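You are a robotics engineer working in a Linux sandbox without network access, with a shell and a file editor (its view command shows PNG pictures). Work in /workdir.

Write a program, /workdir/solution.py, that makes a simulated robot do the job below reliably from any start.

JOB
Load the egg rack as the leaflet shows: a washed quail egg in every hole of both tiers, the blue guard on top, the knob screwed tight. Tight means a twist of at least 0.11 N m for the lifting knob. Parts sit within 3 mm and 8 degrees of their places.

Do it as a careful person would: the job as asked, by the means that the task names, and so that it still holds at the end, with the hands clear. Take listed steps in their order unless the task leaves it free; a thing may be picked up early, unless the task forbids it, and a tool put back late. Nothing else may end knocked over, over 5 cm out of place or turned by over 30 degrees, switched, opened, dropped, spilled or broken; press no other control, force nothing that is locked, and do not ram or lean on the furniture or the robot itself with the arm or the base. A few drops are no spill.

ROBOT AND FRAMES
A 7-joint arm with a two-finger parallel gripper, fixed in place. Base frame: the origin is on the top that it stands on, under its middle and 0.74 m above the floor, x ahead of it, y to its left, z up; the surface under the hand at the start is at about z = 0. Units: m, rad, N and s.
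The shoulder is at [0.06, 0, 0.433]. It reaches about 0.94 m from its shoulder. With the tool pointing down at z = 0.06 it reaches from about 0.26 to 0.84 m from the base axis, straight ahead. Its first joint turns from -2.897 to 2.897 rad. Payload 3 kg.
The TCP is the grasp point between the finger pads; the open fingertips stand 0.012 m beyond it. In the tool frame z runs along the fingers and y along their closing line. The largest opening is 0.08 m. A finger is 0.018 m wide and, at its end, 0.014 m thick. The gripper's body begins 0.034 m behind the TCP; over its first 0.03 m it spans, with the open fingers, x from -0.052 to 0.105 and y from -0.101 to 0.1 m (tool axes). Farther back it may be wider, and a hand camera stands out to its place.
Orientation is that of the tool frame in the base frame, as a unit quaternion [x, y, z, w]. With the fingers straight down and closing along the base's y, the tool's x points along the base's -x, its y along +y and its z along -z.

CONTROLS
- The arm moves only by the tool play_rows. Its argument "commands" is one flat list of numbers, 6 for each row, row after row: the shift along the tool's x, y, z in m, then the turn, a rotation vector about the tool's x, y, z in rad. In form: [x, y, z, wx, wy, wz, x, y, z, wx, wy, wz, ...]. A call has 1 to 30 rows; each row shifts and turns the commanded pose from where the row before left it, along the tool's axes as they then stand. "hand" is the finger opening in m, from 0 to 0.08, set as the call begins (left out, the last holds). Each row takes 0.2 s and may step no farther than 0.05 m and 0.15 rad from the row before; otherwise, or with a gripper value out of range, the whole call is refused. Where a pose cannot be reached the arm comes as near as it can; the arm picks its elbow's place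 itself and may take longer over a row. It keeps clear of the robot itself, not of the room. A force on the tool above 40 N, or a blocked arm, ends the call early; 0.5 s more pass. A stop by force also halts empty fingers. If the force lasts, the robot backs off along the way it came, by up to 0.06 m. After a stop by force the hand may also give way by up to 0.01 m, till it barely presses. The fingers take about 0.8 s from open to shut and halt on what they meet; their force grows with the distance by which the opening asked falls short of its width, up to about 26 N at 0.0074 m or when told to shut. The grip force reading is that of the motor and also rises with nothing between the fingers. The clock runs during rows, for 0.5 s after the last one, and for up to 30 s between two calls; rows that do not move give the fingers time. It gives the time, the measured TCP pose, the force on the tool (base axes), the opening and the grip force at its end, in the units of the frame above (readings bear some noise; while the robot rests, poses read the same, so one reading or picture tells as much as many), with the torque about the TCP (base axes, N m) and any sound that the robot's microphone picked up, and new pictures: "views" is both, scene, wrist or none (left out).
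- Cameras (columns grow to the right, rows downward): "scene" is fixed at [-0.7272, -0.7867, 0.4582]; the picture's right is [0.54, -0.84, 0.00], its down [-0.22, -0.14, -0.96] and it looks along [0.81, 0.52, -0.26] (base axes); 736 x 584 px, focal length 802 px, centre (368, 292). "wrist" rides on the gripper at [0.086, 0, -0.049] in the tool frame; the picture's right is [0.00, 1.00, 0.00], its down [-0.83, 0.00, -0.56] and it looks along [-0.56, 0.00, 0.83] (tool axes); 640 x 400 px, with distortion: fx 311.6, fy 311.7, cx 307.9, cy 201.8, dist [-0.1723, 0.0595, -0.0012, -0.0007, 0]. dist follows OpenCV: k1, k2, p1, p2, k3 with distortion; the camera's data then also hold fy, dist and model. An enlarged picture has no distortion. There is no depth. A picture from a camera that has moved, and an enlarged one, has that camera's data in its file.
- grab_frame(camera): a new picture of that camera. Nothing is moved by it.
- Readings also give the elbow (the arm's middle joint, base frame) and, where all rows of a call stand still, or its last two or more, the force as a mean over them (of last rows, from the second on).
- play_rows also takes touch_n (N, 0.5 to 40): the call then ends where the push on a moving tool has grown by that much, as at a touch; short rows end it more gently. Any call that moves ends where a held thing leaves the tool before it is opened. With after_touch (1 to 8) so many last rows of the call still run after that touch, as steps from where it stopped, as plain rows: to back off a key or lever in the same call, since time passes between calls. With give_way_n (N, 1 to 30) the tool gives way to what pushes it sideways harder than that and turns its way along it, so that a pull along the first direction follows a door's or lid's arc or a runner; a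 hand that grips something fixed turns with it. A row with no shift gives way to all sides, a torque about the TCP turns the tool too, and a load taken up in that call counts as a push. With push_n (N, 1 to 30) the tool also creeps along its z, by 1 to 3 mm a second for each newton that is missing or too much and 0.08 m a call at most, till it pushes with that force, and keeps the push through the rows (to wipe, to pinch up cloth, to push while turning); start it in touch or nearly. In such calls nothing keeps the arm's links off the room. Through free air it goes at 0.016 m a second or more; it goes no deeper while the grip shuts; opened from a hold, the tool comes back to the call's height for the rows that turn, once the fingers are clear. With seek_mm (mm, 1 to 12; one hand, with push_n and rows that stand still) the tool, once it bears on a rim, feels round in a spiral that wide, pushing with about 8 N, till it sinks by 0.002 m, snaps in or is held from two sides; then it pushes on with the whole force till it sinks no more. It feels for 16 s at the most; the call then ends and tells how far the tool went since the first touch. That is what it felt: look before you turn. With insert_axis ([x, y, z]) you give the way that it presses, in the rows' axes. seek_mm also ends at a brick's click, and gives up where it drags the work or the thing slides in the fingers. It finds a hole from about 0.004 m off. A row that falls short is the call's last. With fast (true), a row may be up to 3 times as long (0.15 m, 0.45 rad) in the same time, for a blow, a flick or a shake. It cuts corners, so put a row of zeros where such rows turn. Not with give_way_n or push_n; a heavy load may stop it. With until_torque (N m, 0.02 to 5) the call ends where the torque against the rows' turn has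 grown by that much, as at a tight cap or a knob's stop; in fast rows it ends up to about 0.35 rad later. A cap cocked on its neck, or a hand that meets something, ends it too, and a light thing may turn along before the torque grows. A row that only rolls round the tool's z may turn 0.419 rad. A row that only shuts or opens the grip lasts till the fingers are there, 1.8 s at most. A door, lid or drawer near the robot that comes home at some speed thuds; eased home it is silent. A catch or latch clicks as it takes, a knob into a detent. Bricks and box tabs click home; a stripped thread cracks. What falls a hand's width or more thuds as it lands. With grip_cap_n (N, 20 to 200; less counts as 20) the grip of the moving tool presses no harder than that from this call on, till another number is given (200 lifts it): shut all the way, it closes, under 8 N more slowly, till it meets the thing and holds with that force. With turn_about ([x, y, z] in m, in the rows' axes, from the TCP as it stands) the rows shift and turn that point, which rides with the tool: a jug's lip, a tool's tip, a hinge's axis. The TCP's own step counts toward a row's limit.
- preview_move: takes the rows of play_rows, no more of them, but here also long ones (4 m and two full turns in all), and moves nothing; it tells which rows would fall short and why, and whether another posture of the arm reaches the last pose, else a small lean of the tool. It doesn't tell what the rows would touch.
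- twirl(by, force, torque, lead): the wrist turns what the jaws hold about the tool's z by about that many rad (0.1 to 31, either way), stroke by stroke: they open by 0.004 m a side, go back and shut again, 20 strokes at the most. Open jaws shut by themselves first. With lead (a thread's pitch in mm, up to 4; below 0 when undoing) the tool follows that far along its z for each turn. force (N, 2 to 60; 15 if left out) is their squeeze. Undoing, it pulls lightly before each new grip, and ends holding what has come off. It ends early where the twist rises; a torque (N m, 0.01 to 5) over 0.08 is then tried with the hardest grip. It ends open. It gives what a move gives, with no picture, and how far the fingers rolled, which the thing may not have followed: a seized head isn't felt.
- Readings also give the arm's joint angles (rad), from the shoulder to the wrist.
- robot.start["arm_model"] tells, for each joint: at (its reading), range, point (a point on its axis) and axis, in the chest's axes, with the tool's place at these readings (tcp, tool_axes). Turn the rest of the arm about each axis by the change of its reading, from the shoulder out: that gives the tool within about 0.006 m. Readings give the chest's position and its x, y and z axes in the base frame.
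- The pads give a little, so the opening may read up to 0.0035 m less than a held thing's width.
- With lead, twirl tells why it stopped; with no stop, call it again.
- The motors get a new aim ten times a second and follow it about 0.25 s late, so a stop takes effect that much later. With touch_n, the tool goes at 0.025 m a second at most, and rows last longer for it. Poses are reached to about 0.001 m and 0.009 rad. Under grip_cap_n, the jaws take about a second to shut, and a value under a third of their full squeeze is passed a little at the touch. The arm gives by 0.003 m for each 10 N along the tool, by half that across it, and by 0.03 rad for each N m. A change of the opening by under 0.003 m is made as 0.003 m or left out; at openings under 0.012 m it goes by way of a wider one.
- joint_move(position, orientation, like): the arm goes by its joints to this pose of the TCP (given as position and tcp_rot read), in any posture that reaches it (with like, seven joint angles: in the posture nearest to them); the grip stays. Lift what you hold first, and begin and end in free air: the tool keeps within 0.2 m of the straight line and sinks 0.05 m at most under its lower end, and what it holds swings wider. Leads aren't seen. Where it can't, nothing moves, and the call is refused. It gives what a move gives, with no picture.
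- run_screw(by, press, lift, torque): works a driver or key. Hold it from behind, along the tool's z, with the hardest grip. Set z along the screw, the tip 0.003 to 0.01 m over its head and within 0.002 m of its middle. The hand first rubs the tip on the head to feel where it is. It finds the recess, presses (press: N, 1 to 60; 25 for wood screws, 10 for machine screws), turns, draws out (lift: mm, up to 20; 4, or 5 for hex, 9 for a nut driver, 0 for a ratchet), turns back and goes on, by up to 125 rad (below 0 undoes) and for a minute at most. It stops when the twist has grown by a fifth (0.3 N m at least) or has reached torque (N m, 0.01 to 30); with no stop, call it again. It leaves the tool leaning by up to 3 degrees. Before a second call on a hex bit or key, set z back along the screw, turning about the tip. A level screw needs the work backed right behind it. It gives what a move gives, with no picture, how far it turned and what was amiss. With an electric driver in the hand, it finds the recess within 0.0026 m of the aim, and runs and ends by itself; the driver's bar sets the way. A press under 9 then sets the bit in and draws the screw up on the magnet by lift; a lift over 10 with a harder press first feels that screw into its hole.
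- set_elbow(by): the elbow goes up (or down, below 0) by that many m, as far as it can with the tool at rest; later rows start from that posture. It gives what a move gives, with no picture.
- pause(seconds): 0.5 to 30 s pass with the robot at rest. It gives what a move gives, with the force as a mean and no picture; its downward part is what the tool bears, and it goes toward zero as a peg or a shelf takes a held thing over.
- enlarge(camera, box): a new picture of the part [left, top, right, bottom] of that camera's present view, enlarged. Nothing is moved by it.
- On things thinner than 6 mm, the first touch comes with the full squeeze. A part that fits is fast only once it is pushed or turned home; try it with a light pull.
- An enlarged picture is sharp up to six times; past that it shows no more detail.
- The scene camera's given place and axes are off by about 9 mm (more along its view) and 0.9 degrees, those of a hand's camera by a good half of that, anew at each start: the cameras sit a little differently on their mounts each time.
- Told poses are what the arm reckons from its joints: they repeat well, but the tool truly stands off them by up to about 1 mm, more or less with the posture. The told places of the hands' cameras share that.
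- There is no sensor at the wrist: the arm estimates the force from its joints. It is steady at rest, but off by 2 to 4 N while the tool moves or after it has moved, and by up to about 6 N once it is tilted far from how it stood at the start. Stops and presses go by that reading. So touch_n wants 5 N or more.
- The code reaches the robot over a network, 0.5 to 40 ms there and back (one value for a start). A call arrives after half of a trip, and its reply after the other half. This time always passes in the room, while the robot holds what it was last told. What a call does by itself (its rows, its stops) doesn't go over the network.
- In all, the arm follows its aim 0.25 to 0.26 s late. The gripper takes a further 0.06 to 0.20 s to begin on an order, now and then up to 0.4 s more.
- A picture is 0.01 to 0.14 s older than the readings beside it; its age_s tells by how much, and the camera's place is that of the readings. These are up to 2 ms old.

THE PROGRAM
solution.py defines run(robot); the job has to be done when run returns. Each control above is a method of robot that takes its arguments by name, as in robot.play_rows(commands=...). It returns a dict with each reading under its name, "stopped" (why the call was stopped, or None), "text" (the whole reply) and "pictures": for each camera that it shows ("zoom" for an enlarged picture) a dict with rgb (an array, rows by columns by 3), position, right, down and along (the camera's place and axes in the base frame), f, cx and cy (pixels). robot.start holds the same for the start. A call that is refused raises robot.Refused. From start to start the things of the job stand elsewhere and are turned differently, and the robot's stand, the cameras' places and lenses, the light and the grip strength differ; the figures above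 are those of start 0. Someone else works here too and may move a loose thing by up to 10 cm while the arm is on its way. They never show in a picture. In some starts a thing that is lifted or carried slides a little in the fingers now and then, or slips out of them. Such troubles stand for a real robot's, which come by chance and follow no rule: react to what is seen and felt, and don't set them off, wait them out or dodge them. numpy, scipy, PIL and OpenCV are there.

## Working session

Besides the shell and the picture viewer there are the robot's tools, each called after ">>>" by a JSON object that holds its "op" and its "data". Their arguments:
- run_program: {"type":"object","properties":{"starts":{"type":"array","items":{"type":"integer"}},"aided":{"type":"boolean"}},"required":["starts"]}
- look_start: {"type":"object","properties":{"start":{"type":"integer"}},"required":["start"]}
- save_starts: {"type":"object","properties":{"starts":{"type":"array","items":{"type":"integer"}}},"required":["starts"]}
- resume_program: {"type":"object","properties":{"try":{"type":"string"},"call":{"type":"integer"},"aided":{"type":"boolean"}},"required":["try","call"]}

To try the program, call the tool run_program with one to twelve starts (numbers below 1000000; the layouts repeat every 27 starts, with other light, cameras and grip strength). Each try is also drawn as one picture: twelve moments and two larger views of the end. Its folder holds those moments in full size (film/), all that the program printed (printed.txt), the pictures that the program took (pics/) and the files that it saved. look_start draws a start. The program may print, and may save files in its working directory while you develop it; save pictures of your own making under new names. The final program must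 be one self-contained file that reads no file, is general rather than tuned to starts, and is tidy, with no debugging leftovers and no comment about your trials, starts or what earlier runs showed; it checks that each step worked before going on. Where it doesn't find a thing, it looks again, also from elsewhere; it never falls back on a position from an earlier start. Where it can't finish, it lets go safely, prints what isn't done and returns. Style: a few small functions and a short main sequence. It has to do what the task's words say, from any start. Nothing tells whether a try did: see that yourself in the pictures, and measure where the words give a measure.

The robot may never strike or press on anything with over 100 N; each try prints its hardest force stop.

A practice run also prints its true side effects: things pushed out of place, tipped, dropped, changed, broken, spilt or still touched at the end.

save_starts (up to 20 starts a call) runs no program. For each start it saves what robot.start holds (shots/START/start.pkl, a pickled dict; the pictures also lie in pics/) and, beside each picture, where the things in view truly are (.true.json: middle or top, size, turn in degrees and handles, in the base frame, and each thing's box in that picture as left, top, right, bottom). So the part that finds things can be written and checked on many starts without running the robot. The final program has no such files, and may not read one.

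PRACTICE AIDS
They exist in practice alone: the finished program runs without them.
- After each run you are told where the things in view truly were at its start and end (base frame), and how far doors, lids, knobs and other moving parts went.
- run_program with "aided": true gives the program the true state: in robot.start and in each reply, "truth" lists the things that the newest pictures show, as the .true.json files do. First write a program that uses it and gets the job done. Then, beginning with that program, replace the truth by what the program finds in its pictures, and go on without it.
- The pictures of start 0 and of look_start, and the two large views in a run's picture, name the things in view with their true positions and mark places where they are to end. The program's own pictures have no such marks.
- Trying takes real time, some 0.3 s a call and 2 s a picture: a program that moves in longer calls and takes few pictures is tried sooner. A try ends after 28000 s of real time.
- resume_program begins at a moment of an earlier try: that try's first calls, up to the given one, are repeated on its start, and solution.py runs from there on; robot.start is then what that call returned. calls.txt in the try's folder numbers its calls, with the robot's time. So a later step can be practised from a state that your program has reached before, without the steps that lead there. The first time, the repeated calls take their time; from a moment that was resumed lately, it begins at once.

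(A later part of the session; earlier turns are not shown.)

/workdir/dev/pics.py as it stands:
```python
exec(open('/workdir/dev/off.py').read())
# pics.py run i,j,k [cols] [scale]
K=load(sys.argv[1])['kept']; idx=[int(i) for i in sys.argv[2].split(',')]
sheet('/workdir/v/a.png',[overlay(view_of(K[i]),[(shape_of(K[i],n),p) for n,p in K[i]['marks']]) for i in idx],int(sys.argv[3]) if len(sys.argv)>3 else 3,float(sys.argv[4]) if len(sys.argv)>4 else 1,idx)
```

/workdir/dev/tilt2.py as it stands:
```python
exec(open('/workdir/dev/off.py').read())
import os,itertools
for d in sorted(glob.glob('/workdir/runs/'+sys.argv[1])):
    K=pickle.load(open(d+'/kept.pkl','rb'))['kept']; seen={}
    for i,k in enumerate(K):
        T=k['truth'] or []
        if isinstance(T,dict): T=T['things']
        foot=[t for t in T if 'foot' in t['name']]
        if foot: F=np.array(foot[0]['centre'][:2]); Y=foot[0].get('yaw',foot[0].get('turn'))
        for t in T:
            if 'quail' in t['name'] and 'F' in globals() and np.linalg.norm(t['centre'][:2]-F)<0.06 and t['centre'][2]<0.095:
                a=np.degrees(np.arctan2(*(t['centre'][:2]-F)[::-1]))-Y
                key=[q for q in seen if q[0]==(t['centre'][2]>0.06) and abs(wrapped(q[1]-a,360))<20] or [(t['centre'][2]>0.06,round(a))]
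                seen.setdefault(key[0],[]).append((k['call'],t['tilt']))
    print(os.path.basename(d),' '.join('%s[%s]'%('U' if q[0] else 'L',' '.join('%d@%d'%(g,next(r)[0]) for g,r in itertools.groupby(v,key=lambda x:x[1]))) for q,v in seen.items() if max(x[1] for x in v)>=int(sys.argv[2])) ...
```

>>> {"op": "run_program", "data": {"starts": [29,32,35,41,44,45,46,48,51,52,53,42], "aided": true}}

```text
start 29: the program ran to its end; ended at 1256 s after 936 calls; force stops 0; side effects: none; picture: runs/021_start29/film.png
truly, at the start (base frame, m): egg rack foot middle [0.329, 0.126, 0.067], turned 177.0 degrees; egg tier middle [0.245, -0.043, 0.027], turned -90.0 degrees; washed quail egg middle [0.214, 0.428, 0.03], turned -90.0 degrees; washed quail egg middle [0.214, 0.376, 0.03], turned 0.0 degrees; washed quail egg middle [0.214, 0.324, 0.03], turned 90.0 degrees; washed quail egg middle [0.214, 0.272, 0.03], turned 180.0 degrees; washed quail egg middle [0.266, 0.428, 0.03], turned -90.0 degrees; washed quail egg middle [0.266, 0.376, 0.03], turned 0.0 degrees; egg tier middle [0.245, -0.203, 0.027], turned -90.0 degrees; washed quail egg middle [0.266, 0.324, 0.03], turned 90.0 degrees; washed quail egg middle [0.266, 0.272, 0.03], turned 180.0 degrees; washed quail egg middle [0.318, 0.428, 0.03], turned -90.0 degrees; washed quail egg middle [0.318, 0.376, 0.03], turned 0.0 degrees; washed quail egg middle [0.318, 0.324, 0.03], turned 90.0 degrees; washed quail egg middle [0.318, 0.272, 0.03], turned 180.0 degrees; orange spacer middle [0.412, -0.16, 0.018], turned -165.0 degrees
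truly, at the end (base frame, m): egg rack foot middle [0.371, 0.132, 0.067], turned 179.0 degrees; egg tier middle [0.371, 0.132, 0.089], turned 4.0 degrees; washed quail egg middle [0.351, 0.091, 0.035], turned 116.0 degrees; washed quail egg middle [0.325, 0.128, 0.086], turned 2.0 degrees; washed quail egg middle [0.397, 0.094, 0.084], turned 86.0 degrees; washed quail egg middle [0.325, 0.129, 0.036], turned 6.0 degrees; washed quail egg middle [0.397, 0.094, 0.036], turned -25.0 degrees; egg tier middle [0.371, 0.132, 0.041], turned -56.0 degrees; washed quail egg middle [0.351, 0.091, 0.084], turned 131.0 degrees; washed quail egg middle [0.391, 0.174, 0.085], turned -167.0 degrees; washed quail egg middle [0.417, 0.135, 0.084], turned -4.0 degrees; washed quail egg middle [0.345, 0.17, 0.085], turned 166.0 degrees; blue egg guard middle [0.371, 0.132, 0.114], turned -61.0 degrees; lifting knob middle [0.371, 0.132, 0.137], turned -83.0 degrees; egg rack leaflet middle [0.618, 0.126, 0.133], turned -88.0 degrees; green egg board middle [0.267, 0.354, 0.016], turned -90.0 degrees
The rack is loaded and its knob is tight.
mounted 17 real 772 s, cpu 107 s

start 32: the program ran to its end; ended at 872 s after 616 calls; force stops 0; side effects: none; picture: runs/021_start32/film.png
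truly, at the start (base frame, m): egg rack foot middle [0.338, -0.142, 0.067], turned -146.0 degrees; egg tier middle [0.141, -0.216, 0.027], turned -141.0 degrees; washed quail egg middle [0.454, 0.151, 0.03], turned -135.0 degrees; washed quail egg middle [0.417, 0.114, 0.03], turned -45.0 degrees; washed quail egg middle [0.381, 0.078, 0.03], turned 45.0 degrees; washed quail egg middle [0.344, 0.041, 0.03], turned 135.0 degrees; washed quail egg middle [0.491, 0.114, 0.03], turned -135.0 degrees; washed quail egg middle [0.454, 0.078, 0.03], turned -45.0 degrees; egg tier middle [0.017, -0.317, 0.027], turned -141.0 degrees; washed quail egg middle [0.417, 0.041, 0.03], turned 45.0 degrees; washed quail egg middle [0.38, 0.004, 0.03], turned 135.0 degrees; washed quail egg middle [0.527, 0.078, 0.03], turned -135.0 degrees; washed quail egg middle [0.491, 0.041, 0.03], turned -45.0 degrees; washed quail egg middle [0.454, 0.004, 0.03], turned 45.0 degrees; washed quail egg middle [0.417, -0.033, 0.03], turned 135.0 degrees; orange spacer middle [0.126, -0.406, 0.018], turned -138.0 degrees
truly, at the end (base frame, m): egg rack foot middle [0.338, -0.141, 0.067], turned -149.0 degrees; egg tier middle [0.338, -0.141, 0.089], turned -87.0 degrees; washed quail egg middle [0.336, -0.096, 0.036], turned -72.0 degrees; washed quail egg middle [0.379, -0.163, 0.036], turned 64.0 degrees; washed quail egg middle [0.297, -0.121, 0.085], turned -32.0 degrees; washed quail egg middle [0.298, -0.12, 0.036], turned 156.0 degrees; egg tier middle [0.338, -0.142, 0.041], turned -148.0 degrees; washed quail egg middle [0.377, -0.117, 0.035], turned 21.0 degrees; washed quail egg middle [0.336, -0.096, 0.085], turned -106.0 degrees; washed quail egg middle [0.376, -0.117, 0.085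], turned -120.0 degrees; washed quail egg middle [0.34, -0.187, 0.084], turned -2.0 degrees; washed quail egg middle [0.299, -0.166, 0.084], turned -10.0 degrees; washed quail egg middle [0.379, -0.163, 0.085], turned -175.0 degrees; blue egg guard middle [0.338, -0.142, 0.114], turned -91.0 degrees; lifting knob middle [0.338, -0.141, 0.137], turned 65.0 degrees; egg rack leaflet middle [0.456, -0.392, 0.133], turned -136.0 degrees
The rack is loaded and its knob is tight.
mounted 17 real 597 s, cpu 71 s

start 35: the program ran to its end; ended at 1110 s after 811 calls; force stops 0; side effects: none; picture: runs/021_start35/film.png
truly, at the start (base frame, m): egg rack foot middle [0.327, -0.157, 0.067], turned 135.0 degrees; egg tier middle [0.131, -0.214, 0.027], turned -141.0 degrees; washed quail egg middle [0.458, 0.152, 0.03], turned -136.0 degrees; washed quail egg middle [0.421, 0.116, 0.03], turned -46.0 degrees; washed quail egg middle [0.383, 0.08, 0.03], turned 44.0 degrees; washed quail egg middle [0.345, 0.044, 0.03], turned 134.0 degrees; washed quail egg middle [0.494, 0.115, 0.03], turned -136.0 degrees; washed quail egg middle [0.457, 0.079, 0.03], turned -46.0 degrees; egg tier middle [0.007, -0.315, 0.027], turned -141.0 degrees; washed quail egg middle [0.419, 0.043, 0.03], turned 44.0 degrees; washed quail egg middle [0.382, 0.007, 0.03], turned 134.0 degrees; washed quail egg middle [0.53, 0.078, 0.03], turned -136.0 degrees; washed quail egg middle [0.493, 0.041, 0.03], turned -46.0 degrees; washed quail egg middle [0.455, 0.006, 0.03], turned 44.0 degrees; washed quail egg middle [0.418, -0.031, 0.03], turned 134.0 degrees; orange spacer middle [0.116, -0.414, 0.018], turned 19.0 degrees
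truly, at the end (base frame, m): egg rack foot middle [0.327, -0.156, 0.067], turned 135.0 degrees; egg tier middle [0.327, -0.156, 0.041], turned -43.0 degrees; washed quail egg middle [0.283, -0.171, 0.084], turned 160.0 degrees; washed quail egg middle [0.37, -0.143, 0.036], turned -168.0 degrees; washed quail egg middle [0.292, -0.126, 0.085], turned -48.0 degrees; egg tier middle [0.327, -0.156, 0.089], turned -101.0 degrees; washed quail egg middle [0.293, -0.125, 0.036], turned -135.0 degrees; washed quail egg middle [0.337, -0.112, 0.036], turned 179.0 degrees; washed quail egg middle [0.336, -0.112, 0.084], turned -64.0 degrees; washed quail egg middle [0.318, -0.202, 0.085], turned -76.0 degrees; washed quail egg middle [0.37, -0.141, 0.084], turned 30.0 degrees; washed quail egg middle [0.361, -0.187, 0.084], turned -150.0 degrees; blue egg guard middle [0.327, -0.156, 0.114], turned 76.0 degrees; lifting knob middle [0.327, -0.156, 0.137], turned 126.0 degrees; egg rack leaflet middle [0.553, -0.274, 0.133], turned -137.0 degrees
The rack is loaded and its knob is tight.
mounted 17 real 702 s, cpu 91 s

start 41: the program ran to its end; ended at 907 s after 618 calls; force stops 0; side effects: none; picture: runs/021_start41/film.png
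truly, at the start (base frame, m): egg rack foot middle [0.37, 0.11, 0.067], turned -7.0 degrees; egg tier middle [0.225, -0.078, 0.027], turned -92.0 degrees; washed quail egg middle [0.214, 0.428, 0.03], turned -90.0 degrees; washed quail egg middle [0.214, 0.376, 0.03], turned 0.0 degrees; washed quail egg middle [0.214, 0.324, 0.03], turned 90.0 degrees; washed quail egg middle [0.214, 0.272, 0.03], turned 180.0 degrees; washed quail egg middle [0.266, 0.428, 0.03], turned -90.0 degrees; washed quail egg middle [0.266, 0.376, 0.03], turned 0.0 degrees; egg tier middle [0.221, -0.238, 0.027], turned -92.0 degrees; washed quail egg middle [0.266, 0.324, 0.03], turned 90.0 degrees; washed quail egg middle [0.266, 0.272, 0.03], turned 180.0 degrees; washed quail egg middle [0.318, 0.428, 0.03], turned -90.0 degrees; washed quail egg middle [0.318, 0.376, 0.03], turned 0.0 degrees; washed quail egg middle [0.318, 0.324, 0.03], turned 90.0 degrees; washed quail egg middle [0.318, 0.272, 0.03], turned 180.0 degrees; orange spacer middle [0.336, -0.192, 0.018], turned -43.0 degrees
truly, at the end (base frame, m): egg rack foot middle [0.365, 0.1, 0.067], turned -23.0 degrees; egg tier middle [0.365, 0.1, 0.089], turned -142.0 degrees; washed quail egg middle [0.359, 0.146, 0.036], turned 2.0 degrees; washed quail egg middle [0.371, 0.054, 0.084], turned -13.0 degrees; washed quail egg middle [0.322, 0.118, 0.036], turned -21.0 degrees; egg tier middle [0.365, 0.1, 0.041], turned 37.0 degrees; washed quail egg middle [0.322, 0.117, 0.084], turned -112.0 degrees; washed quail egg middle [0.359, 0.145, 0.085], turned -52.0 degrees; washed quail egg middle [0.328, 0.072, 0.084], turned 73.0 degrees; washed quail egg middle [0.401, 0.128, 0.084], turned 73.0 degrees; washed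 quail egg middle [0.407, 0.082, 0.084], turned 167.0 degrees; blue egg guard middle [0.365, 0.1, 0.114], turned -84.0 degrees; lifting knob middle [0.365, 0.1, 0.137], turned -93.0 degrees; egg rack leaflet middle [0.593, 0.11, 0.133], turned -91.0 degrees
The rack is loaded and its knob is tight.
mounted 17 real 608 s, cpu 72 s

start 44: the program ran to its end; ended at 792 s after 507 calls; force stops 0; side effects: none; picture: runs/021_start44/film.png
truly, at the start (base frame, m): egg rack foot middle [0.372, 0.075, 0.067], turned -72.0 degrees; egg tier middle [0.244, -0.126, 0.027], turned -92.0 degrees; washed quail egg middle [0.214, 0.378, 0.03], turned -90.0 degrees; washed quail egg middle [0.214, 0.326, 0.03], turned 0.0 degrees; washed quail egg middle [0.214, 0.274, 0.03], turned 90.0 degrees; washed quail egg middle [0.214, 0.222, 0.03], turned 180.0 degrees; washed quail egg middle [0.266, 0.378, 0.03], turned -90.0 degrees; washed quail egg middle [0.266, 0.326, 0.03], turned 0.0 degrees; egg tier middle [0.238, -0.285, 0.027], turned -92.0 degrees; washed quail egg middle [0.266, 0.274, 0.03], turned 90.0 degrees; washed quail egg middle [0.266, 0.222, 0.03], turned 180.0 degrees; washed quail egg middle [0.318, 0.378, 0.03], turned -90.0 degrees; washed quail egg middle [0.318, 0.326, 0.03], turned 0.0 degrees; washed quail egg middle [0.318, 0.274, 0.03], turned 90.0 degrees; washed quail egg middle [0.318, 0.222, 0.03], turned 180.0 degrees; orange spacer middle [0.38, -0.251, 0.018], turned -92.0 degrees
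truly, at the end (base frame, m): egg rack foot middle [0.363, 0.07, 0.067], turned -95.0 degrees; egg tier middle [0.363, 0.07, 0.089], turned -34.0 degrees; washed quail egg middle [0.36, 0.024, 0.084], turned -39.0 degrees; washed quail egg middle [0.401, 0.044, 0.085], turned 150.0 degrees; washed quail egg middle [0.327, 0.098, 0.035], turned -33.0 degrees; washed quail egg middle [0.37, 0.115, 0.036], turned -2.0 degrees; egg tier middle [0.363, 0.07, 0.041], turned -158.0 degrees; washed quail egg middle [0.325, 0.096, 0.084], turned 134.0 degrees; washed quail egg middle [0.322, 0.05, 0.085], turned 41.0 degrees; washed quail egg middle [0.367, 0.116, 0.084], turned 89.0 degrees; washed quail egg middle [0.405, 0.09, 0.084], turned 178.0 degrees; blue egg guard middle [0.363, 0.07, 0.114], turned -30.0 degrees; lifting knob middle [0.363, 0.07, 0.137], turned -74.0 degrees; egg rack leaflet middle [0.618, 0.116, 0.133], turned -98.0 degrees
The rack is loaded and its knob is tight.
mounted 17 real 533 s, cpu 62 s

start 45: the program ran to its end; ended at 917 s after 649 calls; force stops 0; side effects: none; picture: runs/021_start45/film.png
truly, at the start (base frame, m): egg rack foot middle [0.391, 0.221, 0.067], turned -108.0 degrees; egg tier middle [0.255, 0.033, 0.027], turned -94.0 degrees; washed quail egg middle [0.212, 0.534, 0.03], turned -90.0 degrees; washed quail egg middle [0.213, 0.482, 0.03], turned 0.0 degrees; washed quail egg middle [0.213, 0.43, 0.03], turned 90.0 degrees; washed quail egg middle [0.214, 0.378, 0.03], turned -180.0 degrees; washed quail egg middle [0.264, 0.535, 0.03], turned -90.0 degrees; washed quail egg middle [0.265, 0.483, 0.03], turned 0.0 degrees; egg tier middle [0.243, -0.126, 0.027], turned -94.0 degrees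; washed quail egg middle [0.265, 0.431, 0.03], turned 90.0 degrees; washed quail egg middle [0.266, 0.379, 0.03], turned -180.0 degrees; washed quail egg middle [0.316, 0.535, 0.03], turned -90.0 degrees; washed quail egg middle [0.317, 0.483, 0.03], turned 0.0 degrees; washed quail egg middle [0.317, 0.431, 0.03], turned 90.0 degrees; washed quail egg middle [0.318, 0.379, 0.03], turned -180.0 degrees; orange spacer middle [0.342, -0.104, 0.018], turned -87.0 degrees
truly, at the end (base frame, m): egg rack foot middle [0.39, 0.221, 0.067], turned -108.0 degrees; egg tier middle [0.39, 0.221, 0.089], turned -50.0 degrees; washed quail egg middle [0.345, 0.212, 0.035], turned 6.0 degrees; washed quail egg middle [0.405, 0.265, 0.036], turned 69.0 degrees; washed quail egg middle [0.345, 0.213, 0.084], turned -14.0 degrees; washed quail egg middle [0.374, 0.178, 0.085], turned -81.0 degrees; egg tier middle [0.39, 0.221, 0.041], turned 12.0 degrees; washed quail egg middle [0.36, 0.256, 0.036], turned -56.0 degrees; washed quail egg middle [0.435, 0.229, 0.084], turned -147.0 degrees; washed quail egg middle [0.406, 0.264, 0.085], turned 19.0 degrees; washed quail egg middle [0.42, 0.186, 0.084], turned -98.0 degrees; washed quail egg middle [0.36, 0.256, 0.084], turned 120.0 degrees; blue egg guard middle [0.39, 0.221, 0.114], turned -48.0 degrees; lifting knob middle [0.39, 0.221, 0.137], turned 23.0 degrees; egg rack leaflet middle [0.614, 0.148, 0.133], turned -94.0 degrees
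The rack is loaded and its knob is tight.
mounted 17 real 618 s, cpu 69 s

start 46: the program ran to its end; ended at 985 s after 729 calls; force stops 0; side effects: none; picture: runs/021_start46/film.png
truly, at the start (base frame, m): egg rack foot middle [0.332, 0.316, 0.067], turned -79.0 degrees; egg tier middle [0.254, 0.141, 0.027], turned -91.0 degrees; washed quail egg middle [0.214, 0.628, 0.03], turned -90.0 degrees; washed quail egg middle [0.214, 0.576, 0.03], turned 0.0 degrees; washed quail egg middle [0.214, 0.524, 0.03], turned 90.0 degrees; washed quail egg middle [0.214, 0.472, 0.03], turned 180.0 degrees; washed quail egg middle [0.266, 0.628, 0.03], turned -90.0 degrees; washed quail egg middle [0.266, 0.576, 0.03], turned 0.0 degrees; egg tier middle [0.251, -0.019, 0.027], turned -91.0 degrees; washed quail egg middle [0.266, 0.524, 0.03], turned 90.0 degrees; washed quail egg middle [0.266, 0.472, 0.03], turned 180.0 degrees; washed quail egg middle [0.318, 0.628, 0.03], turned -90.0 degrees; washed quail egg middle [0.318, 0.576, 0.03], turned 0.0 degrees; washed quail egg middle [0.318, 0.524, 0.03], turned 90.0 degrees; washed quail egg middle [0.318, 0.472, 0.03], turned 180.0 degrees; orange spacer middle [0.354, -0.002, 0.018], turned 103.0 degrees
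truly, at the end (base frame, m): egg rack foot middle [0.332, 0.315, 0.067], turned -79.0 degrees; egg tier middle [0.332, 0.315, 0.089], turned -84.0 degrees; washed quail egg middle [0.366, 0.346, 0.036], turned -98.0 degrees; washed quail egg middle [0.323, 0.36, 0.036], turned 13.0 degrees; washed quail egg middle [0.337, 0.27, 0.085], turned 17.0 degrees; washed quail egg middle [0.294, 0.288, 0.085], turned 171.0 degrees; egg tier middle [0.332, 0.315, 0.041], turned -79.0 degrees; washed quail egg middle [0.288, 0.33, 0.036], turned -111.0 degrees; washed quail egg middle [0.327, 0.361, 0.084], turned -2.0 degrees; washed quail egg middle [0.374, 0.297, 0.085], turned -8.0 degrees; washed quail egg middle [0.29, 0.334, 0.084], turned -176.0 degrees; washed quail egg middle [0.369, 0.343, 0.085], turned -12.0 degrees; blue egg guard middle [0.332, 0.315, 0.114], turned -80.0 degrees; lifting knob middle [0.332, 0.315, 0.137], turned -139.0 degrees; egg rack leaflet middle [0.612, 0.392, 0.133], turned -95.0 degrees; tier board middle [0.318, 0.06, 0.016], turned -91.0 degrees
The rack is loaded and its knob is tight.
mounted 17 real 635 s, cpu 75 s

start 48: the program ran to its end; ended at 907 s after 628 calls; force stops 0; side effects: none; picture: runs/021_start48/film.png
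truly, at the start (base frame, m): egg rack foot middle [0.327, 0.331, 0.067], turned 162.0 degrees; egg tier middle [0.256, 0.127, 0.027], turned -90.0 degrees; washed quail egg middle [0.214, 0.642, 0.03], turned -91.0 degrees; washed quail egg middle [0.213, 0.59, 0.03], turned -1.0 degrees; washed quail egg middle [0.212, 0.538, 0.03], turned 89.0 degrees; washed quail egg middle [0.211, 0.486, 0.03], turned 179.0 degrees; washed quail egg middle [0.266, 0.641, 0.03], turned -91.0 degrees; washed quail egg middle [0.265, 0.589, 0.03], turned -1.0 degrees; egg tier middle [0.256, -0.033, 0.027], turned -90.0 degrees; washed quail egg middle [0.264, 0.537, 0.03], turned 89.0 degrees; washed quail egg middle [0.263, 0.485, 0.03], turned 179.0 degrees; washed quail egg middle [0.318, 0.64, 0.03], turned -91.0 degrees; washed quail egg middle [0.317, 0.588, 0.03], turned -1.0 degrees; washed quail egg middle [0.316, 0.536, 0.03], turned 89.0 degrees; washed quail egg middle [0.315, 0.484, 0.03], turned 179.0 degrees; orange spacer middle [0.413, -0.012, 0.018], turned 109.0 degrees
truly, at the end (base frame, m): egg rack foot middle [0.327, 0.331, 0.067], turned 162.0 degrees; egg tier middle [0.326, 0.331, 0.041], turned -78.0 degrees; washed quail egg middle [0.289, 0.304, 0.085], turned 65.0 degrees; washed quail egg middle [0.336, 0.286, 0.035], turned -85.0 degrees; washed quail egg middle [0.292, 0.3, 0.036], turned -48.0 degrees; washed quail egg middle [0.331, 0.285, 0.085], turned -151.0 degrees; egg tier middle [0.326, 0.331, 0.089], turned -24.0 degrees; washed quail egg middle [0.322, 0.376, 0.085], turned -3.0 degrees; washed quail egg middle [0.368, 0.312, 0.084], turned -162.0 degrees; washed quail egg middle [0.285, 0.35, 0.084], turned -166.0 degrees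; washed quail egg middle [0.364, 0.357, 0.085], turned -55.0 degrees; blue egg guard middle [0.326, 0.331, 0.114], turned -79.0 degrees; lifting knob middle [0.327, 0.331, 0.137], turned -165.0 degrees; egg rack leaflet middle [0.596, 0.277, 0.133], turned -87.0 degrees
The rack is loaded and its knob is tight.
mounted 17 real 593 s, cpu 67 s

start 51: the program ran to its end; ended at 992 s after 687 calls; force stops 0; side effects: none; picture: runs/021_start51/film.png
truly, at the start (base frame, m): egg rack foot middle [0.302, 0.218, 0.067], turned 96.0 degrees; egg tier middle [0.246, 0.03, 0.027], turned -87.0 degrees; washed quail egg middle [0.214, 0.528, 0.03], turned -90.0 degrees; washed quail egg middle [0.214, 0.476, 0.03], turned 0.0 degrees; washed quail egg middle [0.214, 0.424, 0.03], turned 90.0 degrees; washed quail egg middle [0.214, 0.372, 0.03], turned 180.0 degrees; washed quail egg middle [0.266, 0.528, 0.03], turned -90.0 degrees; washed quail egg middle [0.266, 0.476, 0.03], turned 0.0 degrees; egg tier middle [0.255, -0.13, 0.027], turned -87.0 degrees; washed quail egg middle [0.266, 0.424, 0.03], turned 90.0 degrees; washed quail egg middle [0.266, 0.372, 0.03], turned 180.0 degrees; washed quail egg middle [0.318, 0.528, 0.03], turned -90.0 degrees; washed quail egg middle [0.318, 0.476, 0.03], turned 0.0 degrees; washed quail egg middle [0.318, 0.424, 0.03], turned 90.0 degrees; washed quail egg middle [0.318, 0.372, 0.03], turned 180.0 degrees; orange spacer middle [0.37, -0.149, 0.018], turned 180.0 degrees
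truly, at the end (base frame, m): egg rack foot middle [0.298, 0.208, 0.067], turned 82.0 degrees; egg tier middle [0.298, 0.208, 0.089], turned -96.0 degrees; washed quail egg middle [0.255, 0.192, 0.035], turned -88.0 degrees; washed quail egg middle [0.262, 0.237, 0.035], turned 134.0 degrees; washed quail egg middle [0.255, 0.19, 0.084], turned 124.0 degrees; washed quail egg middle [0.293, 0.163, 0.085], turned -83.0 degrees; egg tier middle [0.297, 0.208, 0.041], turned -39.0 degrees; washed quail egg middle [0.304, 0.254, 0.035], turned 87.0 degrees; washed quail egg middle [0.303, 0.254, 0.084], turned -57.0 degrees; washed quail egg middle [0.335, 0.181, 0.085], turned 19.0 degrees; washed quail egg middle [0.26, 0.236, 0.084], turned 170.0 degrees; washed quail egg middle [0.339, 0.227, 0.084], turned 170.0 degrees; blue egg guard middle [0.298, 0.208, 0.114], turned -98.0 degrees; lifting knob middle [0.298, 0.208, 0.137], turned -45.0 degrees; egg rack leaflet middle [0.603, 0.197, 0.133], turned -85.0 degrees; green egg board middle [0.27, 0.45, 0.016], turned -90.0 degrees
The rack is loaded and its knob is tight.
mounted 17 real 631 s, cpu 77 s

start 52: the program ran to its end; ended at 807 s after 515 calls; force stops 1, the hardest at 40 N; side effects: none; picture: runs/021_start52/film.png
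truly, at the start (base frame, m): egg rack foot middle [0.36, 0.132, 0.067], turned 104.0 degrees; egg tier middle [0.231, -0.066, 0.027], turned -90.0 degrees; washed quail egg middle [0.218, 0.428, 0.03], turned -92.0 degrees; washed quail egg middle [0.216, 0.377, 0.03], turned -2.0 degrees; washed quail egg middle [0.215, 0.325, 0.03], turned 88.0 degrees; washed quail egg middle [0.214, 0.273, 0.03], turned 178.0 degrees; washed quail egg middle [0.27, 0.427, 0.03], turned -92.0 degrees; washed quail egg middle [0.268, 0.375, 0.03], turned -2.0 degrees; egg tier middle [0.231, -0.226, 0.027], turned -90.0 degrees; washed quail egg middle [0.267, 0.323, 0.03], turned 88.0 degrees; washed quail egg middle [0.266, 0.271, 0.03], turned 178.0 degrees; washed quail egg middle [0.322, 0.426, 0.03], turned -92.0 degrees; washed quail egg middle [0.32, 0.374, 0.03], turned -2.0 degrees; washed quail egg middle [0.319, 0.322, 0.03], turned 88.0 degrees; washed quail egg middle [0.318, 0.27, 0.03], turned 178.0 degrees; orange spacer middle [0.351, -0.289, 0.018], turned 140.0 degrees
truly, at the end (base frame, m): egg rack foot middle [0.349, 0.13, 0.067], turned 65.0 degrees; egg tier middle [0.349, 0.13, 0.089], turned 1.0 degrees; washed quail egg middle [0.37, 0.171, 0.036], turned 52.0 degrees; washed quail egg middle [0.326, 0.09, 0.084], turned 34.0 degrees; washed quail egg middle [0.303, 0.128, 0.035], turned -4.0 degrees; washed quail egg middle [0.324, 0.169, 0.036], turned 30.0 degrees; egg tier middle [0.348, 0.13, 0.041], turned 3.0 degrees; washed quail egg middle [0.303, 0.13, 0.085], turned -42.0 degrees; washed quail egg middle [0.325, 0.17, 0.085], turned -22.0 degrees; washed quail egg middle [0.372, 0.091, 0.084], turned -13.0 degrees; washed quail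 egg middle [0.371, 0.171, 0.084], turned 77.0 degrees; washed quail egg middle [0.395, 0.131, 0.084], turned -49.0 degrees; blue egg guard middle [0.349, 0.13, 0.114], turned 63.0 degrees; lifting knob middle [0.349, 0.13, 0.137], turned 136.0 degrees; egg rack leaflet middle [0.575, 0.167, 0.133], turned -90.0 degrees; green egg board middle [0.271, 0.351, 0.016], turned -91.0 degrees
The rack is loaded and its knob is tight.
mounted 17 real 543 s, cpu 61 s

start 53: the program ran to its end; ended at 814 s after 554 calls; force stops 0; side effects: none; picture: runs/021_start53/film.png
truly, at the start (base frame, m): egg rack foot middle [0.389, 0.128, 0.067], turned -77.0 degrees; egg tier middle [0.253, -0.057, 0.027], turned -88.0 degrees; washed quail egg middle [0.215, 0.429, 0.03], turned -92.0 degrees; washed quail egg middle [0.214, 0.377, 0.03], turned -2.0 degrees; washed quail egg middle [0.213, 0.325, 0.03], turned 89.0 degrees; washed quail egg middle [0.212, 0.273, 0.03], turned 178.0 degrees; washed quail egg middle [0.267, 0.428, 0.03], turned -92.0 degrees; washed quail egg middle [0.266, 0.376, 0.03], turned -2.0 degrees; egg tier middle [0.257, -0.217, 0.027], turned -88.0 degrees; washed quail egg middle [0.265, 0.324, 0.03], turned 88.0 degrees; washed quail egg middle [0.264, 0.272, 0.03], turned 179.0 degrees; washed quail egg middle [0.319, 0.427, 0.03], turned -92.0 degrees; washed quail egg middle [0.318, 0.375, 0.03], turned -2.0 degrees; washed quail egg middle [0.317, 0.323, 0.03], turned 88.0 degrees; washed quail egg middle [0.316, 0.271, 0.03], turned 179.0 degrees; orange spacer middle [0.378, -0.162, 0.018], turned 1.0 degrees
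truly, at the end (base frame, m): egg rack foot middle [0.39, 0.125, 0.067], turned -79.0 degrees; egg tier middle [0.39, 0.125, 0.089], turned 38.0 degrees; washed quail egg middle [0.355, 0.096, 0.036], turned 130.0 degrees; washed quail egg middle [0.426, 0.154, 0.035], turned -9.0 degrees; washed quail egg middle [0.427, 0.153, 0.085], turned 18.0 degrees; washed quail egg middle [0.347, 0.142, 0.036], turned 67.0 degrees; egg tier middle [0.39, 0.125, 0.041], turned 39.0 degrees; washed quail egg middle [0.383, 0.171, 0.036], turned 92.0 degrees; washed quail egg middle [0.354, 0.097, 0.085], turned 37.0 degrees; washed quail egg middle [0.348, 0.143, 0.085], turned 15.0 degrees; washed quail egg middle [0.396, 0.079, 0.085], turned -75.0 degrees; washed quail egg middle [0.433, 0.108, 0.084], turned 73.0 degrees; washed quail egg middle [0.384, 0.171, 0.085], turned -113.0 degrees; blue egg guard middle [0.39, 0.125, 0.114], turned -80.0 degrees; lifting knob middle [0.39, 0.125, 0.137], turned 87.0 degrees; egg rack leaflet middle [0.613, 0.202, 0.133], turned -84.0 degrees
The rack is loaded and its knob is tight.
mounted 17 real 564 s, cpu 66 s

start 42: the program ran to its end; ended at 1150 s after 839 calls; force stops 0; side effects: none; picture: runs/021_start42/film.png
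truly, at the start (base frame, m): egg rack foot middle [0.316, -0.14, 0.067], turned -122.0 degrees; egg tier middle [0.13, -0.205, 0.027], turned -135.0 degrees; washed quail egg middle [0.454, 0.151, 0.03], turned -135.0 degrees; washed quail egg middle [0.417, 0.114, 0.03], turned -45.0 degrees; washed quail egg middle [0.381, 0.078, 0.03], turned 45.0 degrees; washed quail egg middle [0.344, 0.041, 0.03], turned 135.0 degrees; washed quail egg middle [0.491, 0.114, 0.03], turned -135.0 degrees; washed quail egg middle [0.454, 0.078, 0.03], turned -45.0 degrees; egg tier middle [0.018, -0.319, 0.027], turned -135.0 degrees; washed quail egg middle [0.417, 0.041, 0.03], turned 45.0 degrees; washed quail egg middle [0.38, 0.004, 0.03], turned 135.0 degrees; washed quail egg middle [0.527, 0.078, 0.03], turned -135.0 degrees; washed quail egg middle [0.491, 0.041, 0.03], turned -45.0 degrees; washed quail egg middle [0.454, 0.004, 0.03], turned 45.0 degrees; washed quail egg middle [0.417, -0.033, 0.03], turned 135.0 degrees; orange spacer middle [0.099, -0.486, 0.018], turned -26.0 degrees
truly, at the end (base frame, m): egg rack foot middle [0.339, -0.162, 0.067], turned -132.0 degrees; egg tier middle [0.339, -0.162, 0.089], turned -133.0 degrees; washed quail egg middle [0.355, -0.204, 0.036], turned 155.0 degrees; washed quail egg middle [0.384, -0.169, 0.036], turned -21.0 degrees; washed quail egg middle [0.294, -0.152, 0.085], turned 8.0 degrees; washed quail egg middle [0.323, -0.119, 0.036], turned -49.0 degrees; washed quail egg middle [0.293, -0.154, 0.036], turned -179.0 degrees; egg tier middle [0.339, -0.162, 0.041], turned -69.0 degrees; washed quail egg middle [0.368, -0.126, 0.036], turned 47.0 degrees; washed quail egg middle [0.307, -0.195, 0.085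], turned 114.0 degrees; washed quail egg middle [0.352, -0.206, 0.085], turned -116.0 degrees; washed quail egg middle [0.37, -0.128, 0.084], turned -6.0 degrees; washed quail egg middle [0.325, -0.118, 0.084], turned 132.0 degrees; washed quail egg middle [0.383, -0.172, 0.085], turned -64.0 degrees; blue egg guard middle [0.339, -0.162, 0.114], turned 108.0 degrees; lifting knob middle [0.339, -0.162, 0.137], turned -21.0 degrees
The rack is loaded and its knob is tight.
mounted 17 real 708 s, cpu 87 s
```

```bash
cd /workdir; for d in runs/021*; do echo "== $d askew $(grep -c askew $d/log.txt) refused $(grep -c REFUSED $d/log.txt)"; grep -E 'TROUBLE|left the tool|set down|NOTE' $d/log.txt | grep -v 'askew\|NOTE twirl\|: touch \[' | cut -c1-190; done; python3 dev/tilt2.py '021*' 5
```

```text
== runs/021_start29 askew 11 refused 1
 48 TROUBLE too few good views to check the camera by
620 NOTE preview_move ["would fall short: row 1, 3, 4, 5 (row 1: the arm would meet the robot's body; short by 0.004 m and 0.052 rad; another posture of the arm reaches the last pose)"] [0.0
620 TROUBLE the egg is out of reach
635 TROUBLE something is in the way of the fingers
640 TROUBLE there is no clear way to take the egg
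655 TROUBLE something is in the way of the fingers
925 NOTE play_rows ['the tool went since the first touch: [-0.0042, -0.0014, -0.0069]', 'stopped in row 5: it sank and bears again, or is held from two sides [364.20 126.60 153.50]
== runs/021_start32 askew 4 refused 0
== runs/021_start35 askew 8 refused 3
 43 TROUBLE too few good views to check the camera by
578 TROUBLE the egg does not come to rest in its place
== runs/021_start41 askew 3 refused 0
247 TROUBLE something is in the way of the fingers
436 set down (213.2 273.5 13.0 y-80.0 t0.0)
== runs/021_start42 askew 7 refused 0
115 TROUBLE the tier does not come to rest in its place
431 NOTE play_rows ['stopped in row 4: the held thing left the tool [130.90 -214.90 83.70]
431 TROUBLE the arm was stopped: stopped in row 4: the held thing left the tool; the commanded pose is now the measured one
506 TROUBLE something is in the way of the fingers
518 TROUBLE something is in the way of the fingers
530 TROUBLE something is in the way of the fingers
795 TROUBLE the fingers missed the knob
== runs/021_start44 askew 0 refused 0
== runs/021_start45 askew 5 refused 0
638 NOTE play_rows ['the tool went since the first touch: [0.0, 0.0, 0.0]'] [390.50 220.90 153.00]
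== runs/021_start46 askew 7 refused 0
345 NOTE play_rows ['stopped in row 6: the held thing left the tool [254.90 139.80 98.30]
345 TROUBLE the arm was stopped: stopped in row 6: the held thing left the tool; the commanded pose is now the measured one
== runs/021_start48 askew 4 refused 0
617 NOTE play_rows ['the tool went since the first touch: [-0.0012, -0.0011, -0.0054]', 'stopped in row 5: it sank and bears again, or is held from two sides [326.30 331.20 154.10]
== runs/021_start51 askew 5 refused 0
606 set down (318.1 372.0 13.0 y60.0 t0.0)
== runs/021_start52 askew 0 refused 0
508 NOTE play_rows ['stops so far: 1, the hardest at 40 N'] [349.10 129.60 153.20]
509 NOTE play_rows ['stops so far: 1, the hardest at 40 N'] [349.40 129.80 168.30]
510 NOTE play_rows ['stops so far: 1, the hardest at 40 N'] [349.30 128.70 198.10]
513 NOTE joint_move ['stops so far: 1, the hardest at 40 N'] [370.00 142.20 387.60]
== runs/021_start53 askew 2 refused 0
021_start29 L[16@193 11@218 2@244 5@360 4@413] L[11@319 4@347 3@375 2@413 3@428] L[14@400 5@428 3@456 2@481 3@531 4@933] U[21@556 44@585 80@614 81@658 92@688 91@933] U[13@799 6@827 1@855 2@933]
021_start32 
021_start35 L[5@255] L[5@308 1@336 2@389 3@724 4@807] L[7@414 3@442] U[5@521 1@555 2@621 5@807] U[6@621 3@649] U[9@724 2@752]
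021_start41 
021_start42 L[0@160 1@223 6@328] L[0@185 1@237 2@275 5@328 6@343 7@521 9@836] L[2@210 5@328 6@521] L[6@262 3@290 2@328 3@356 2@659] L[5@315 4@343 1@371 0@495 2@836] U[12@495 11@533 1@561 2@632] U[2@620 8@646 2@674]
021_start44 L[3@191 2@266 5@504]
021_start45 L[2@206 6@234] L[6@259 3@287 2@646] U[7@412 2@440] U[17@565 2@593]
021_start46 L[5@232 0@260 1@422 3@726] U[5@490 4@518 5@674 6@726] U[2@543 5@571 4@726] U[4@646 3@674 5@726]
021_start48 L[10@209 1@237 2@340] U[7@390 4@418] U[6@493 2@521 3@559 4@625] U[6@546 2@574 3@625]
021_start51 L[5@138 1@174 0@225 1@253 0@278 1@405] L[5@225 3@253 2@684] U[5@531 3@559 8@587 1@632]
021_start52 U[4@324 5@452]
021_start53 U[6@471 1@499 3@551]
```

```bash
cd /workdir; grep -E 'calib|post|room|sight rack|held egg|lowered egg|placed egg|speckles|grasp egg|sight egg|at grasp|gripped|TROUBLE' runs/021_start29/log.txt | awk '$1<250 || ($1>525 && $1<700)' | cut -c1-150 | sed 's/turn \[[^]]*\]//'
```

```text
 48   calib view 0.93
 48   calib view 0.91
 48   calib view 0.94
 48   calib view 0.29
 48   calib view 0.32
 48   calib view 0.28
 48 TROUBLE too few good views to check the camera by
 93   calib view 0.94
 93   calib view 0.93
 93   calib view 0.93
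 93   calib view 0.94
 93   calib view 0.92
 93 calib rms 0.22 5 [3.32 5.22 0.50] [0.01 -0.96 0.36]
118 post (328.9 126.1 0.0 y0.5 t0.0) 0.60 pic 26,27,28
118 room (328.9 126.1 0.0 y0.5 t0.0) [35.00 0.00 0.00] 0.38 [1.10 0.57 -0.39 2.34 -0.07 1.02 -0.32]
123 sight rack (328.5 125.8 0.0 y0.5 t0.0) match 0.78 moved 0.50 pic 29
126   gripped 10.20 [1.90 1.90 1.50]
143 post (363.7 127.4 0.0 y-0.1 t0.0) 0.69 pic 31,32,33
150   at grasp [-0.61 -0.69 -0.45] [0.80 1.60 0.70]
151   gripped 20.40 [-0.10 2.10 0.20]
157 sight rack (363.6 127.5 0.0 y-0.1 t0.0) match 0.78 moved 0.17 pic 35
169 grasp egg 1.43 1.34 (266.5 427.0 13.0 y0.0 t0.0) yaw 40.00 lean 10.00 [1.07 0.51 0.03 2.28 0.11 0.51 0.30] offset 0
174 sight egg (265.2 428.1 13.0 y0.0 t0.0) match 0.79 moved 1.71 pic 38
177   at grasp [0.66 -0.08 0.22] [-0.40 -0.90 0.90]
178   gripped 25.20 [-0.10 -1.20 1.00]
183 sight rack (364.1 126.6 0.0 y-0.1 t0.0) match 0.85 moved 1.08 pic 39
185 held egg shift [-1.79 2.16 -3.27]  match 0.54 width 25.20 pic 40
188   lowered egg [0.11 -0.08 -0.37] [0.50 -0.70 1.40]
193 placed egg [-0.93 1.15 0.00] 0.70 pic 41
193   speckles 0.83 (319.8 123.7 19.5 y89.6 t13.7)
193 grasp egg 2.08 1.29 (319.8 123.7 19.5 y89.6 t13.7) yaw 40.00 lean 10.00 [0.39 0.26 0.19 2.82 -1.49 0.46 -0.23] offset 0
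196 sight egg (320.0 123.8 19.5 y89.6 t13.7) match 0.83 moved 0.25 pic 42
196   speckles 0.87 (320.0 123.2 19.6 y89.6 t15.4)
199   at grasp [-0.25 0.53 -0.39] [-1.30 1.20 2.20]
200   gripped 25.50 [-0.80 0.00 1.60]
201 TROUBLE the egg stood askew
208 sight rack (363.8 126.6 0.0 y2.1 t0.0) match 0.85 moved 0.24 pic 44
210 held egg shift [2.28 -2.70 0.73]  match 0.50 width 25.20 pic 45
213   lowered egg [1.47 0.43 2.27] [3.10 -1.90 2.20]
218 placed egg [1.14 0.06 0.00] 0.83 pic 46
218   speckles 0.80 (315.9 127.2 19.3 y93.1 t11.0)
218 grasp egg 2.53 1.58 (315.9 127.2 19.3 y93.1 t11.0) yaw 40.00 lean 30.00 [0.33 0.24 0.15 2.83 -1.54 0.37 -0.34] offset 0
221 sight egg (316.0 126.9 19.3 y93.1 t11.0) match 0.83 moved 0.32 pic 47
221   speckles 0.83 (315.8 126.7 19.3 y93.1 t11.2)
224   at grasp [-0.40 0.29 0.29] [0.80 -0.20 0.70]
225   gripped 25.20 [-1.60 0.80 2.70]
226 TROUBLE the egg stood askew
234 sight rack (363.9 126.0 0.0 y1.5 t0.0) match 0.81 moved 0.56 pic 49
236 held egg shift [0.86 -1.02 2.51]  match 0.64 width 25.20 pic 50
239   lowered egg [1.52 -0.00 1.22] [1.80 -1.50 5.00]
244 placed egg [0.70 1.39 0.00] 0.83 pic 51
244   speckles 0.87 (318.1 127.1 19.0 y91.0 t2.9)
244 grasp egg 1.40 1.32 (214.5 429.0 13.0 y0.0 t0.0) yaw 80.00 lean 20.00 [1.26 0.57 -0.01 2.15 -0.06 0.77 -0.09] offset 0
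249 sight egg (213.4 427.5 13.0 y0.0 t0.0) match 0.77 moved 1.85 pic 52
531 grasp egg 1.74 1.67 (214.5 323.0 13.0 y0.0 t0.0) yaw 60.00 lean 20.00 [1.11 0.41 0.01 2.49 0.04 0.60 0.03] offset 0
536 sight egg (211.3 326.0 13.0 y0.0 t0.0) match 0.73 moved 4.35 pic 100
539   at grasp [0.54 0.33 0.05] [0.20 1.70 1.40]
540   gripped 25.50 [-0.30 1.40 1.50]
546 sight rack (364.0 126.4 0.0 y-0.7 t0.0) match 0.79 moved 1.23 pic 101
548 held egg shift [-2.29 2.71 -4.30]  match 0.63 width 25.50 pic 102
551   lowered egg [-0.10 -0.70 -0.30] [-0.50 -1.00 2.30]
556 placed egg [-1.09 1.49 0.00] 0.68 pic 103
556   speckles 0.73 (319.5 121.4 69.2 y67.1 t21.7)
556 grasp egg 2.16 1.64 (319.5 121.4 69.2 y67.1 t21.7) yaw 60.00 lean 20.00 [1.03 0.19 -0.11 2.78 -0.99 0.78 -0.43] offset 0
560 sight egg (319.6 121.5 69.2 y67.1 t21.7) match 0.79 moved 0.11 pic 104
560   speckles 0.77 (319.6 121.5 69.2 y67.1 t21.7)
563   at grasp [-0.36 0.25 1.18] [-1.40 1.40 2.60]
564   gripped 25.20 [-0.50 -0.30 3.20]
565 TROUBLE the egg stood askew
575 sight rack (365.4 126.3 0.0 y-1.0 t0.0) match 0.66 moved 1.42 pic 106
577 held egg shift [0.13 0.17 -5.08]  match 0.58 width 25.20 pic 107
580   lowered egg [-0.03 0.37 0.54] [-2.40 0.00 2.80]
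585 placed egg [-1.07 -3.32 0.00] 0.64 pic 108
585   speckles 0.33 (312.3 127.0 69.1 y153.8 t20.6)
585 grasp egg 3.70 2.21 (312.3 127.0 69.1 y153.8 t20.6) yaw 80.00 lean 30.00 [-1.23 0.71 0.63 2.70 -2.36 -0.25 -2.28] offset 0
590 sight egg (314.0 127.8 69.1 y153.8 t20.6) match 0.66 moved 1.88 pic 109
590   speckles 0.41 (313.7 118.3 69.3 y157.4 t22.4)
593   at grasp [-0.23 0.77 0.70] [0.20 0.30 1.60]
594   gripped 25.50 [0.80 0.40 1.50]
595 TROUBLE the egg stood askew
604 sight rack (365.1 126.2 0.0 y0.6 t0.0) match 0.75 moved 0.36 pic 111
606 held egg shift [-3.27 0.57 -1.75]  match 0.55 width 25.50 pic 112
609   lowered egg [-0.71 0.45 -0.35] [-0.40 0.20 2.30]
614 placed egg [-2.55 -0.07 0.00] 0.64 pic 113
614   speckles 0.37 (326.4 129.1 70.8 y81.5 t33.2)
614 grasp egg 4.39 1.80 (326.4 129.1 70.8 y81.5 t33.2) yaw 300.00 lean 20.00 [-1.09 0.19 1.16 2.91 -2.17 0.11 1.90] offset 0
619 sight egg (325.8 130.7 70.8 y81.5 t33.2) match 0.70 moved 1.70 pic 114
619   speckles 0.38 (320.6 126.5 68.3 y94.6 t10.8)
620 NOTE preview_move ["would fall short: row 1, 3, 4, 5 (row 1: the arm would meet the robot's body; short by 0.004 m and 0.052 rad; another posture 
620 TROUBLE the egg is out of reach
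625 placed egg [-1.60 0.18 0.00] 0.58 pic 116
625   speckles 0.46 (311.7 118.1 69.9 y108.4 t27.2)
625 grasp egg 3.85 2.19 (311.7 118.1 69.9 y108.4 t27.2) yaw 20.00 lean 30.00 [0.96 0.33 -0.07 2.57 -0.63 0.98 -0.86] offset 0
631 sight egg (309.8 118.6 69.9 y108.4 t27.2) match 0.60 moved 1.96 pic 117
631   speckles 0.61 (307.3 118.1 70.9 y124.0 t33.8)
635 TROUBLE something is in the way of the fingers
640 placed egg [-3.39 0.05 0.00] 0.64 pic 119
640   speckles 0.51 (306.9 115.9 71.8 y112.9 t38.8)
640 grasp egg none
640 TROUBLE there is no clear way to take the egg
645 placed egg [-3.39 0.08 0.00] 0.63 pic 121
645   speckles 0.58 (308.5 116.8 71.4 y111.9 t36.9)
645 grasp egg 6.11 3.05 (308.5 116.8 71.4 y111.9 t36.9) yaw 140.00 lean 45.00 [0.14 0.33 -0.11 2.57 -2.43 -0.41 -1.73] offset 0
651 sight egg (309.4 116.9 71.4 y111.9 t36.9) match 0.67 moved 0.82 pic 122
651   speckles 0.67 (310.2 116.3 71.4 y124.7 t36.9)
655 TROUBLE something is in the way of the fingers
660 placed egg [-1.08 1.13 0.00] 0.59 pic 124
660   speckles 0.55 (309.5 116.4 72.3 y113.6 t41.4)
660 grasp egg 4.95 2.12 (309.5 116.4 72.3 y113.6 t41.4) yaw 80.00 lean 30.00 [0.80 0.11 -0.08 2.80 -0.76 0.64 -1.97] offset 0
665 sight egg (307.8 115.0 72.3 y113.6 t41.4) match 0.60 moved 2.13 pic 125
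665   speckles 0.68 (308.9 118.9 70.2 y125.6 t29.6)
668   at grasp [0.38 1.33 -0.46] [-0.50 -0.80 2.00]
669   gripped 27.90 [0.70 -1.00 1.20]
670 TROUBLE the egg stood askew
678 sight rack (364.2 126.2 0.0 y0.3 t0.0) match 0.74 moved 0.83 pic 127
680 held egg shift [1.25 -1.49 1.41]  match 0.57 width 27.90 pic 128
683   lowered egg [-0.36 0.00 0.22] [-1.70 -0.20 0.70]
688 placed egg [0.37 0.98 0.00] 0.68 pic 129
688   speckles 0.65 (317.6 127.5 68.0 y47.1 t3.4)
698 grasp egg 1.74 1.57 (264.5 273.0 13.0 y0.0 t0.0) yaw 340.00 lean 20.00 [-0.03 0.45 0.67 2.72 0.06 0.26 0.92] offset 0
```

```bash
cd /workdir; grep 'held egg' runs/021_start29/log.txt | sed 's/turn \[[^]]*\]//' | cut -c5-100 | paste - - | head -14; python3 dev/pics.py 021_start29 40,45,50,102,107,112 3 0.6
```

```text
held egg shift [-1.79 2.16 -3.27]  match 0.54 width 25.20 pic 40	held egg shift [2.28 -2.70 0.73]  match 0.50 width 25.20 pic 45
held egg shift [0.86 -1.02 2.51]  match 0.64 width 25.20 pic 50	held egg shift [0.35 -0.97 -3.03]  match 0.56 width 25.20 pic 54
held egg shift [0.57 1.55 -1.94]  match 0.62 width 25.20 pic 58	held egg shift [2.04 -0.35 -2.26]  match 0.65 width 25.20 pic 62
held egg shift [1.15 -0.01 -1.63]  match 0.68 width 25.50 pic 67	held egg shift [1.43 -0.24 -3.71]  match 0.66 width 25.80 pic 72
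held egg shift [2.09 0.35 -3.71]  match 0.70 width 25.20 pic 76	held egg shift [-0.64 -0.11 -1.98]  match 0.65 width 25.20 pic 81
held egg shift [0.40 0.07 -2.42]  match 0.67 width 25.20 pic 86	held egg shift [0.28 0.78 -0.98]  match 0.58 width 25.20 pic 90
held egg shift [-2.29 2.71 -4.30]  match 0.63 width 25.50 pic 102	held egg shift [0.13 0.17 -5.08]  match 0.58 width 25.20 pic 107
held egg shift [-3.27 0.57 -1.75]  match 0.55 width 25.50 pic 112	held egg shift [1.25 -1.49 1.41]  match 0.57 width 27.90 pic 128
held egg shift [0.16 -0.43 -1.11]  match 0.57 width 25.50 pic 135	held egg shift [0.09 0.27 -1.73]  match 0.57 width 25.20 pic 139
held egg shift [1.17 -0.20 -1.24]  match 0.63 width 25.20 pic 143	held egg shift [2.61 0.47 -2.52]  match 0.64 width 25.20 pic 147
held egg shift [2.32 0.43 -3.38]  match 0.66 width 25.20 pic 152	held egg shift [2.74 0.48 -4.20]  match 0.66 width 25.20 pic 157
held egg shift [0.44 0.00 -1.67]  match 0.54 width 25.20 pic 161	
```

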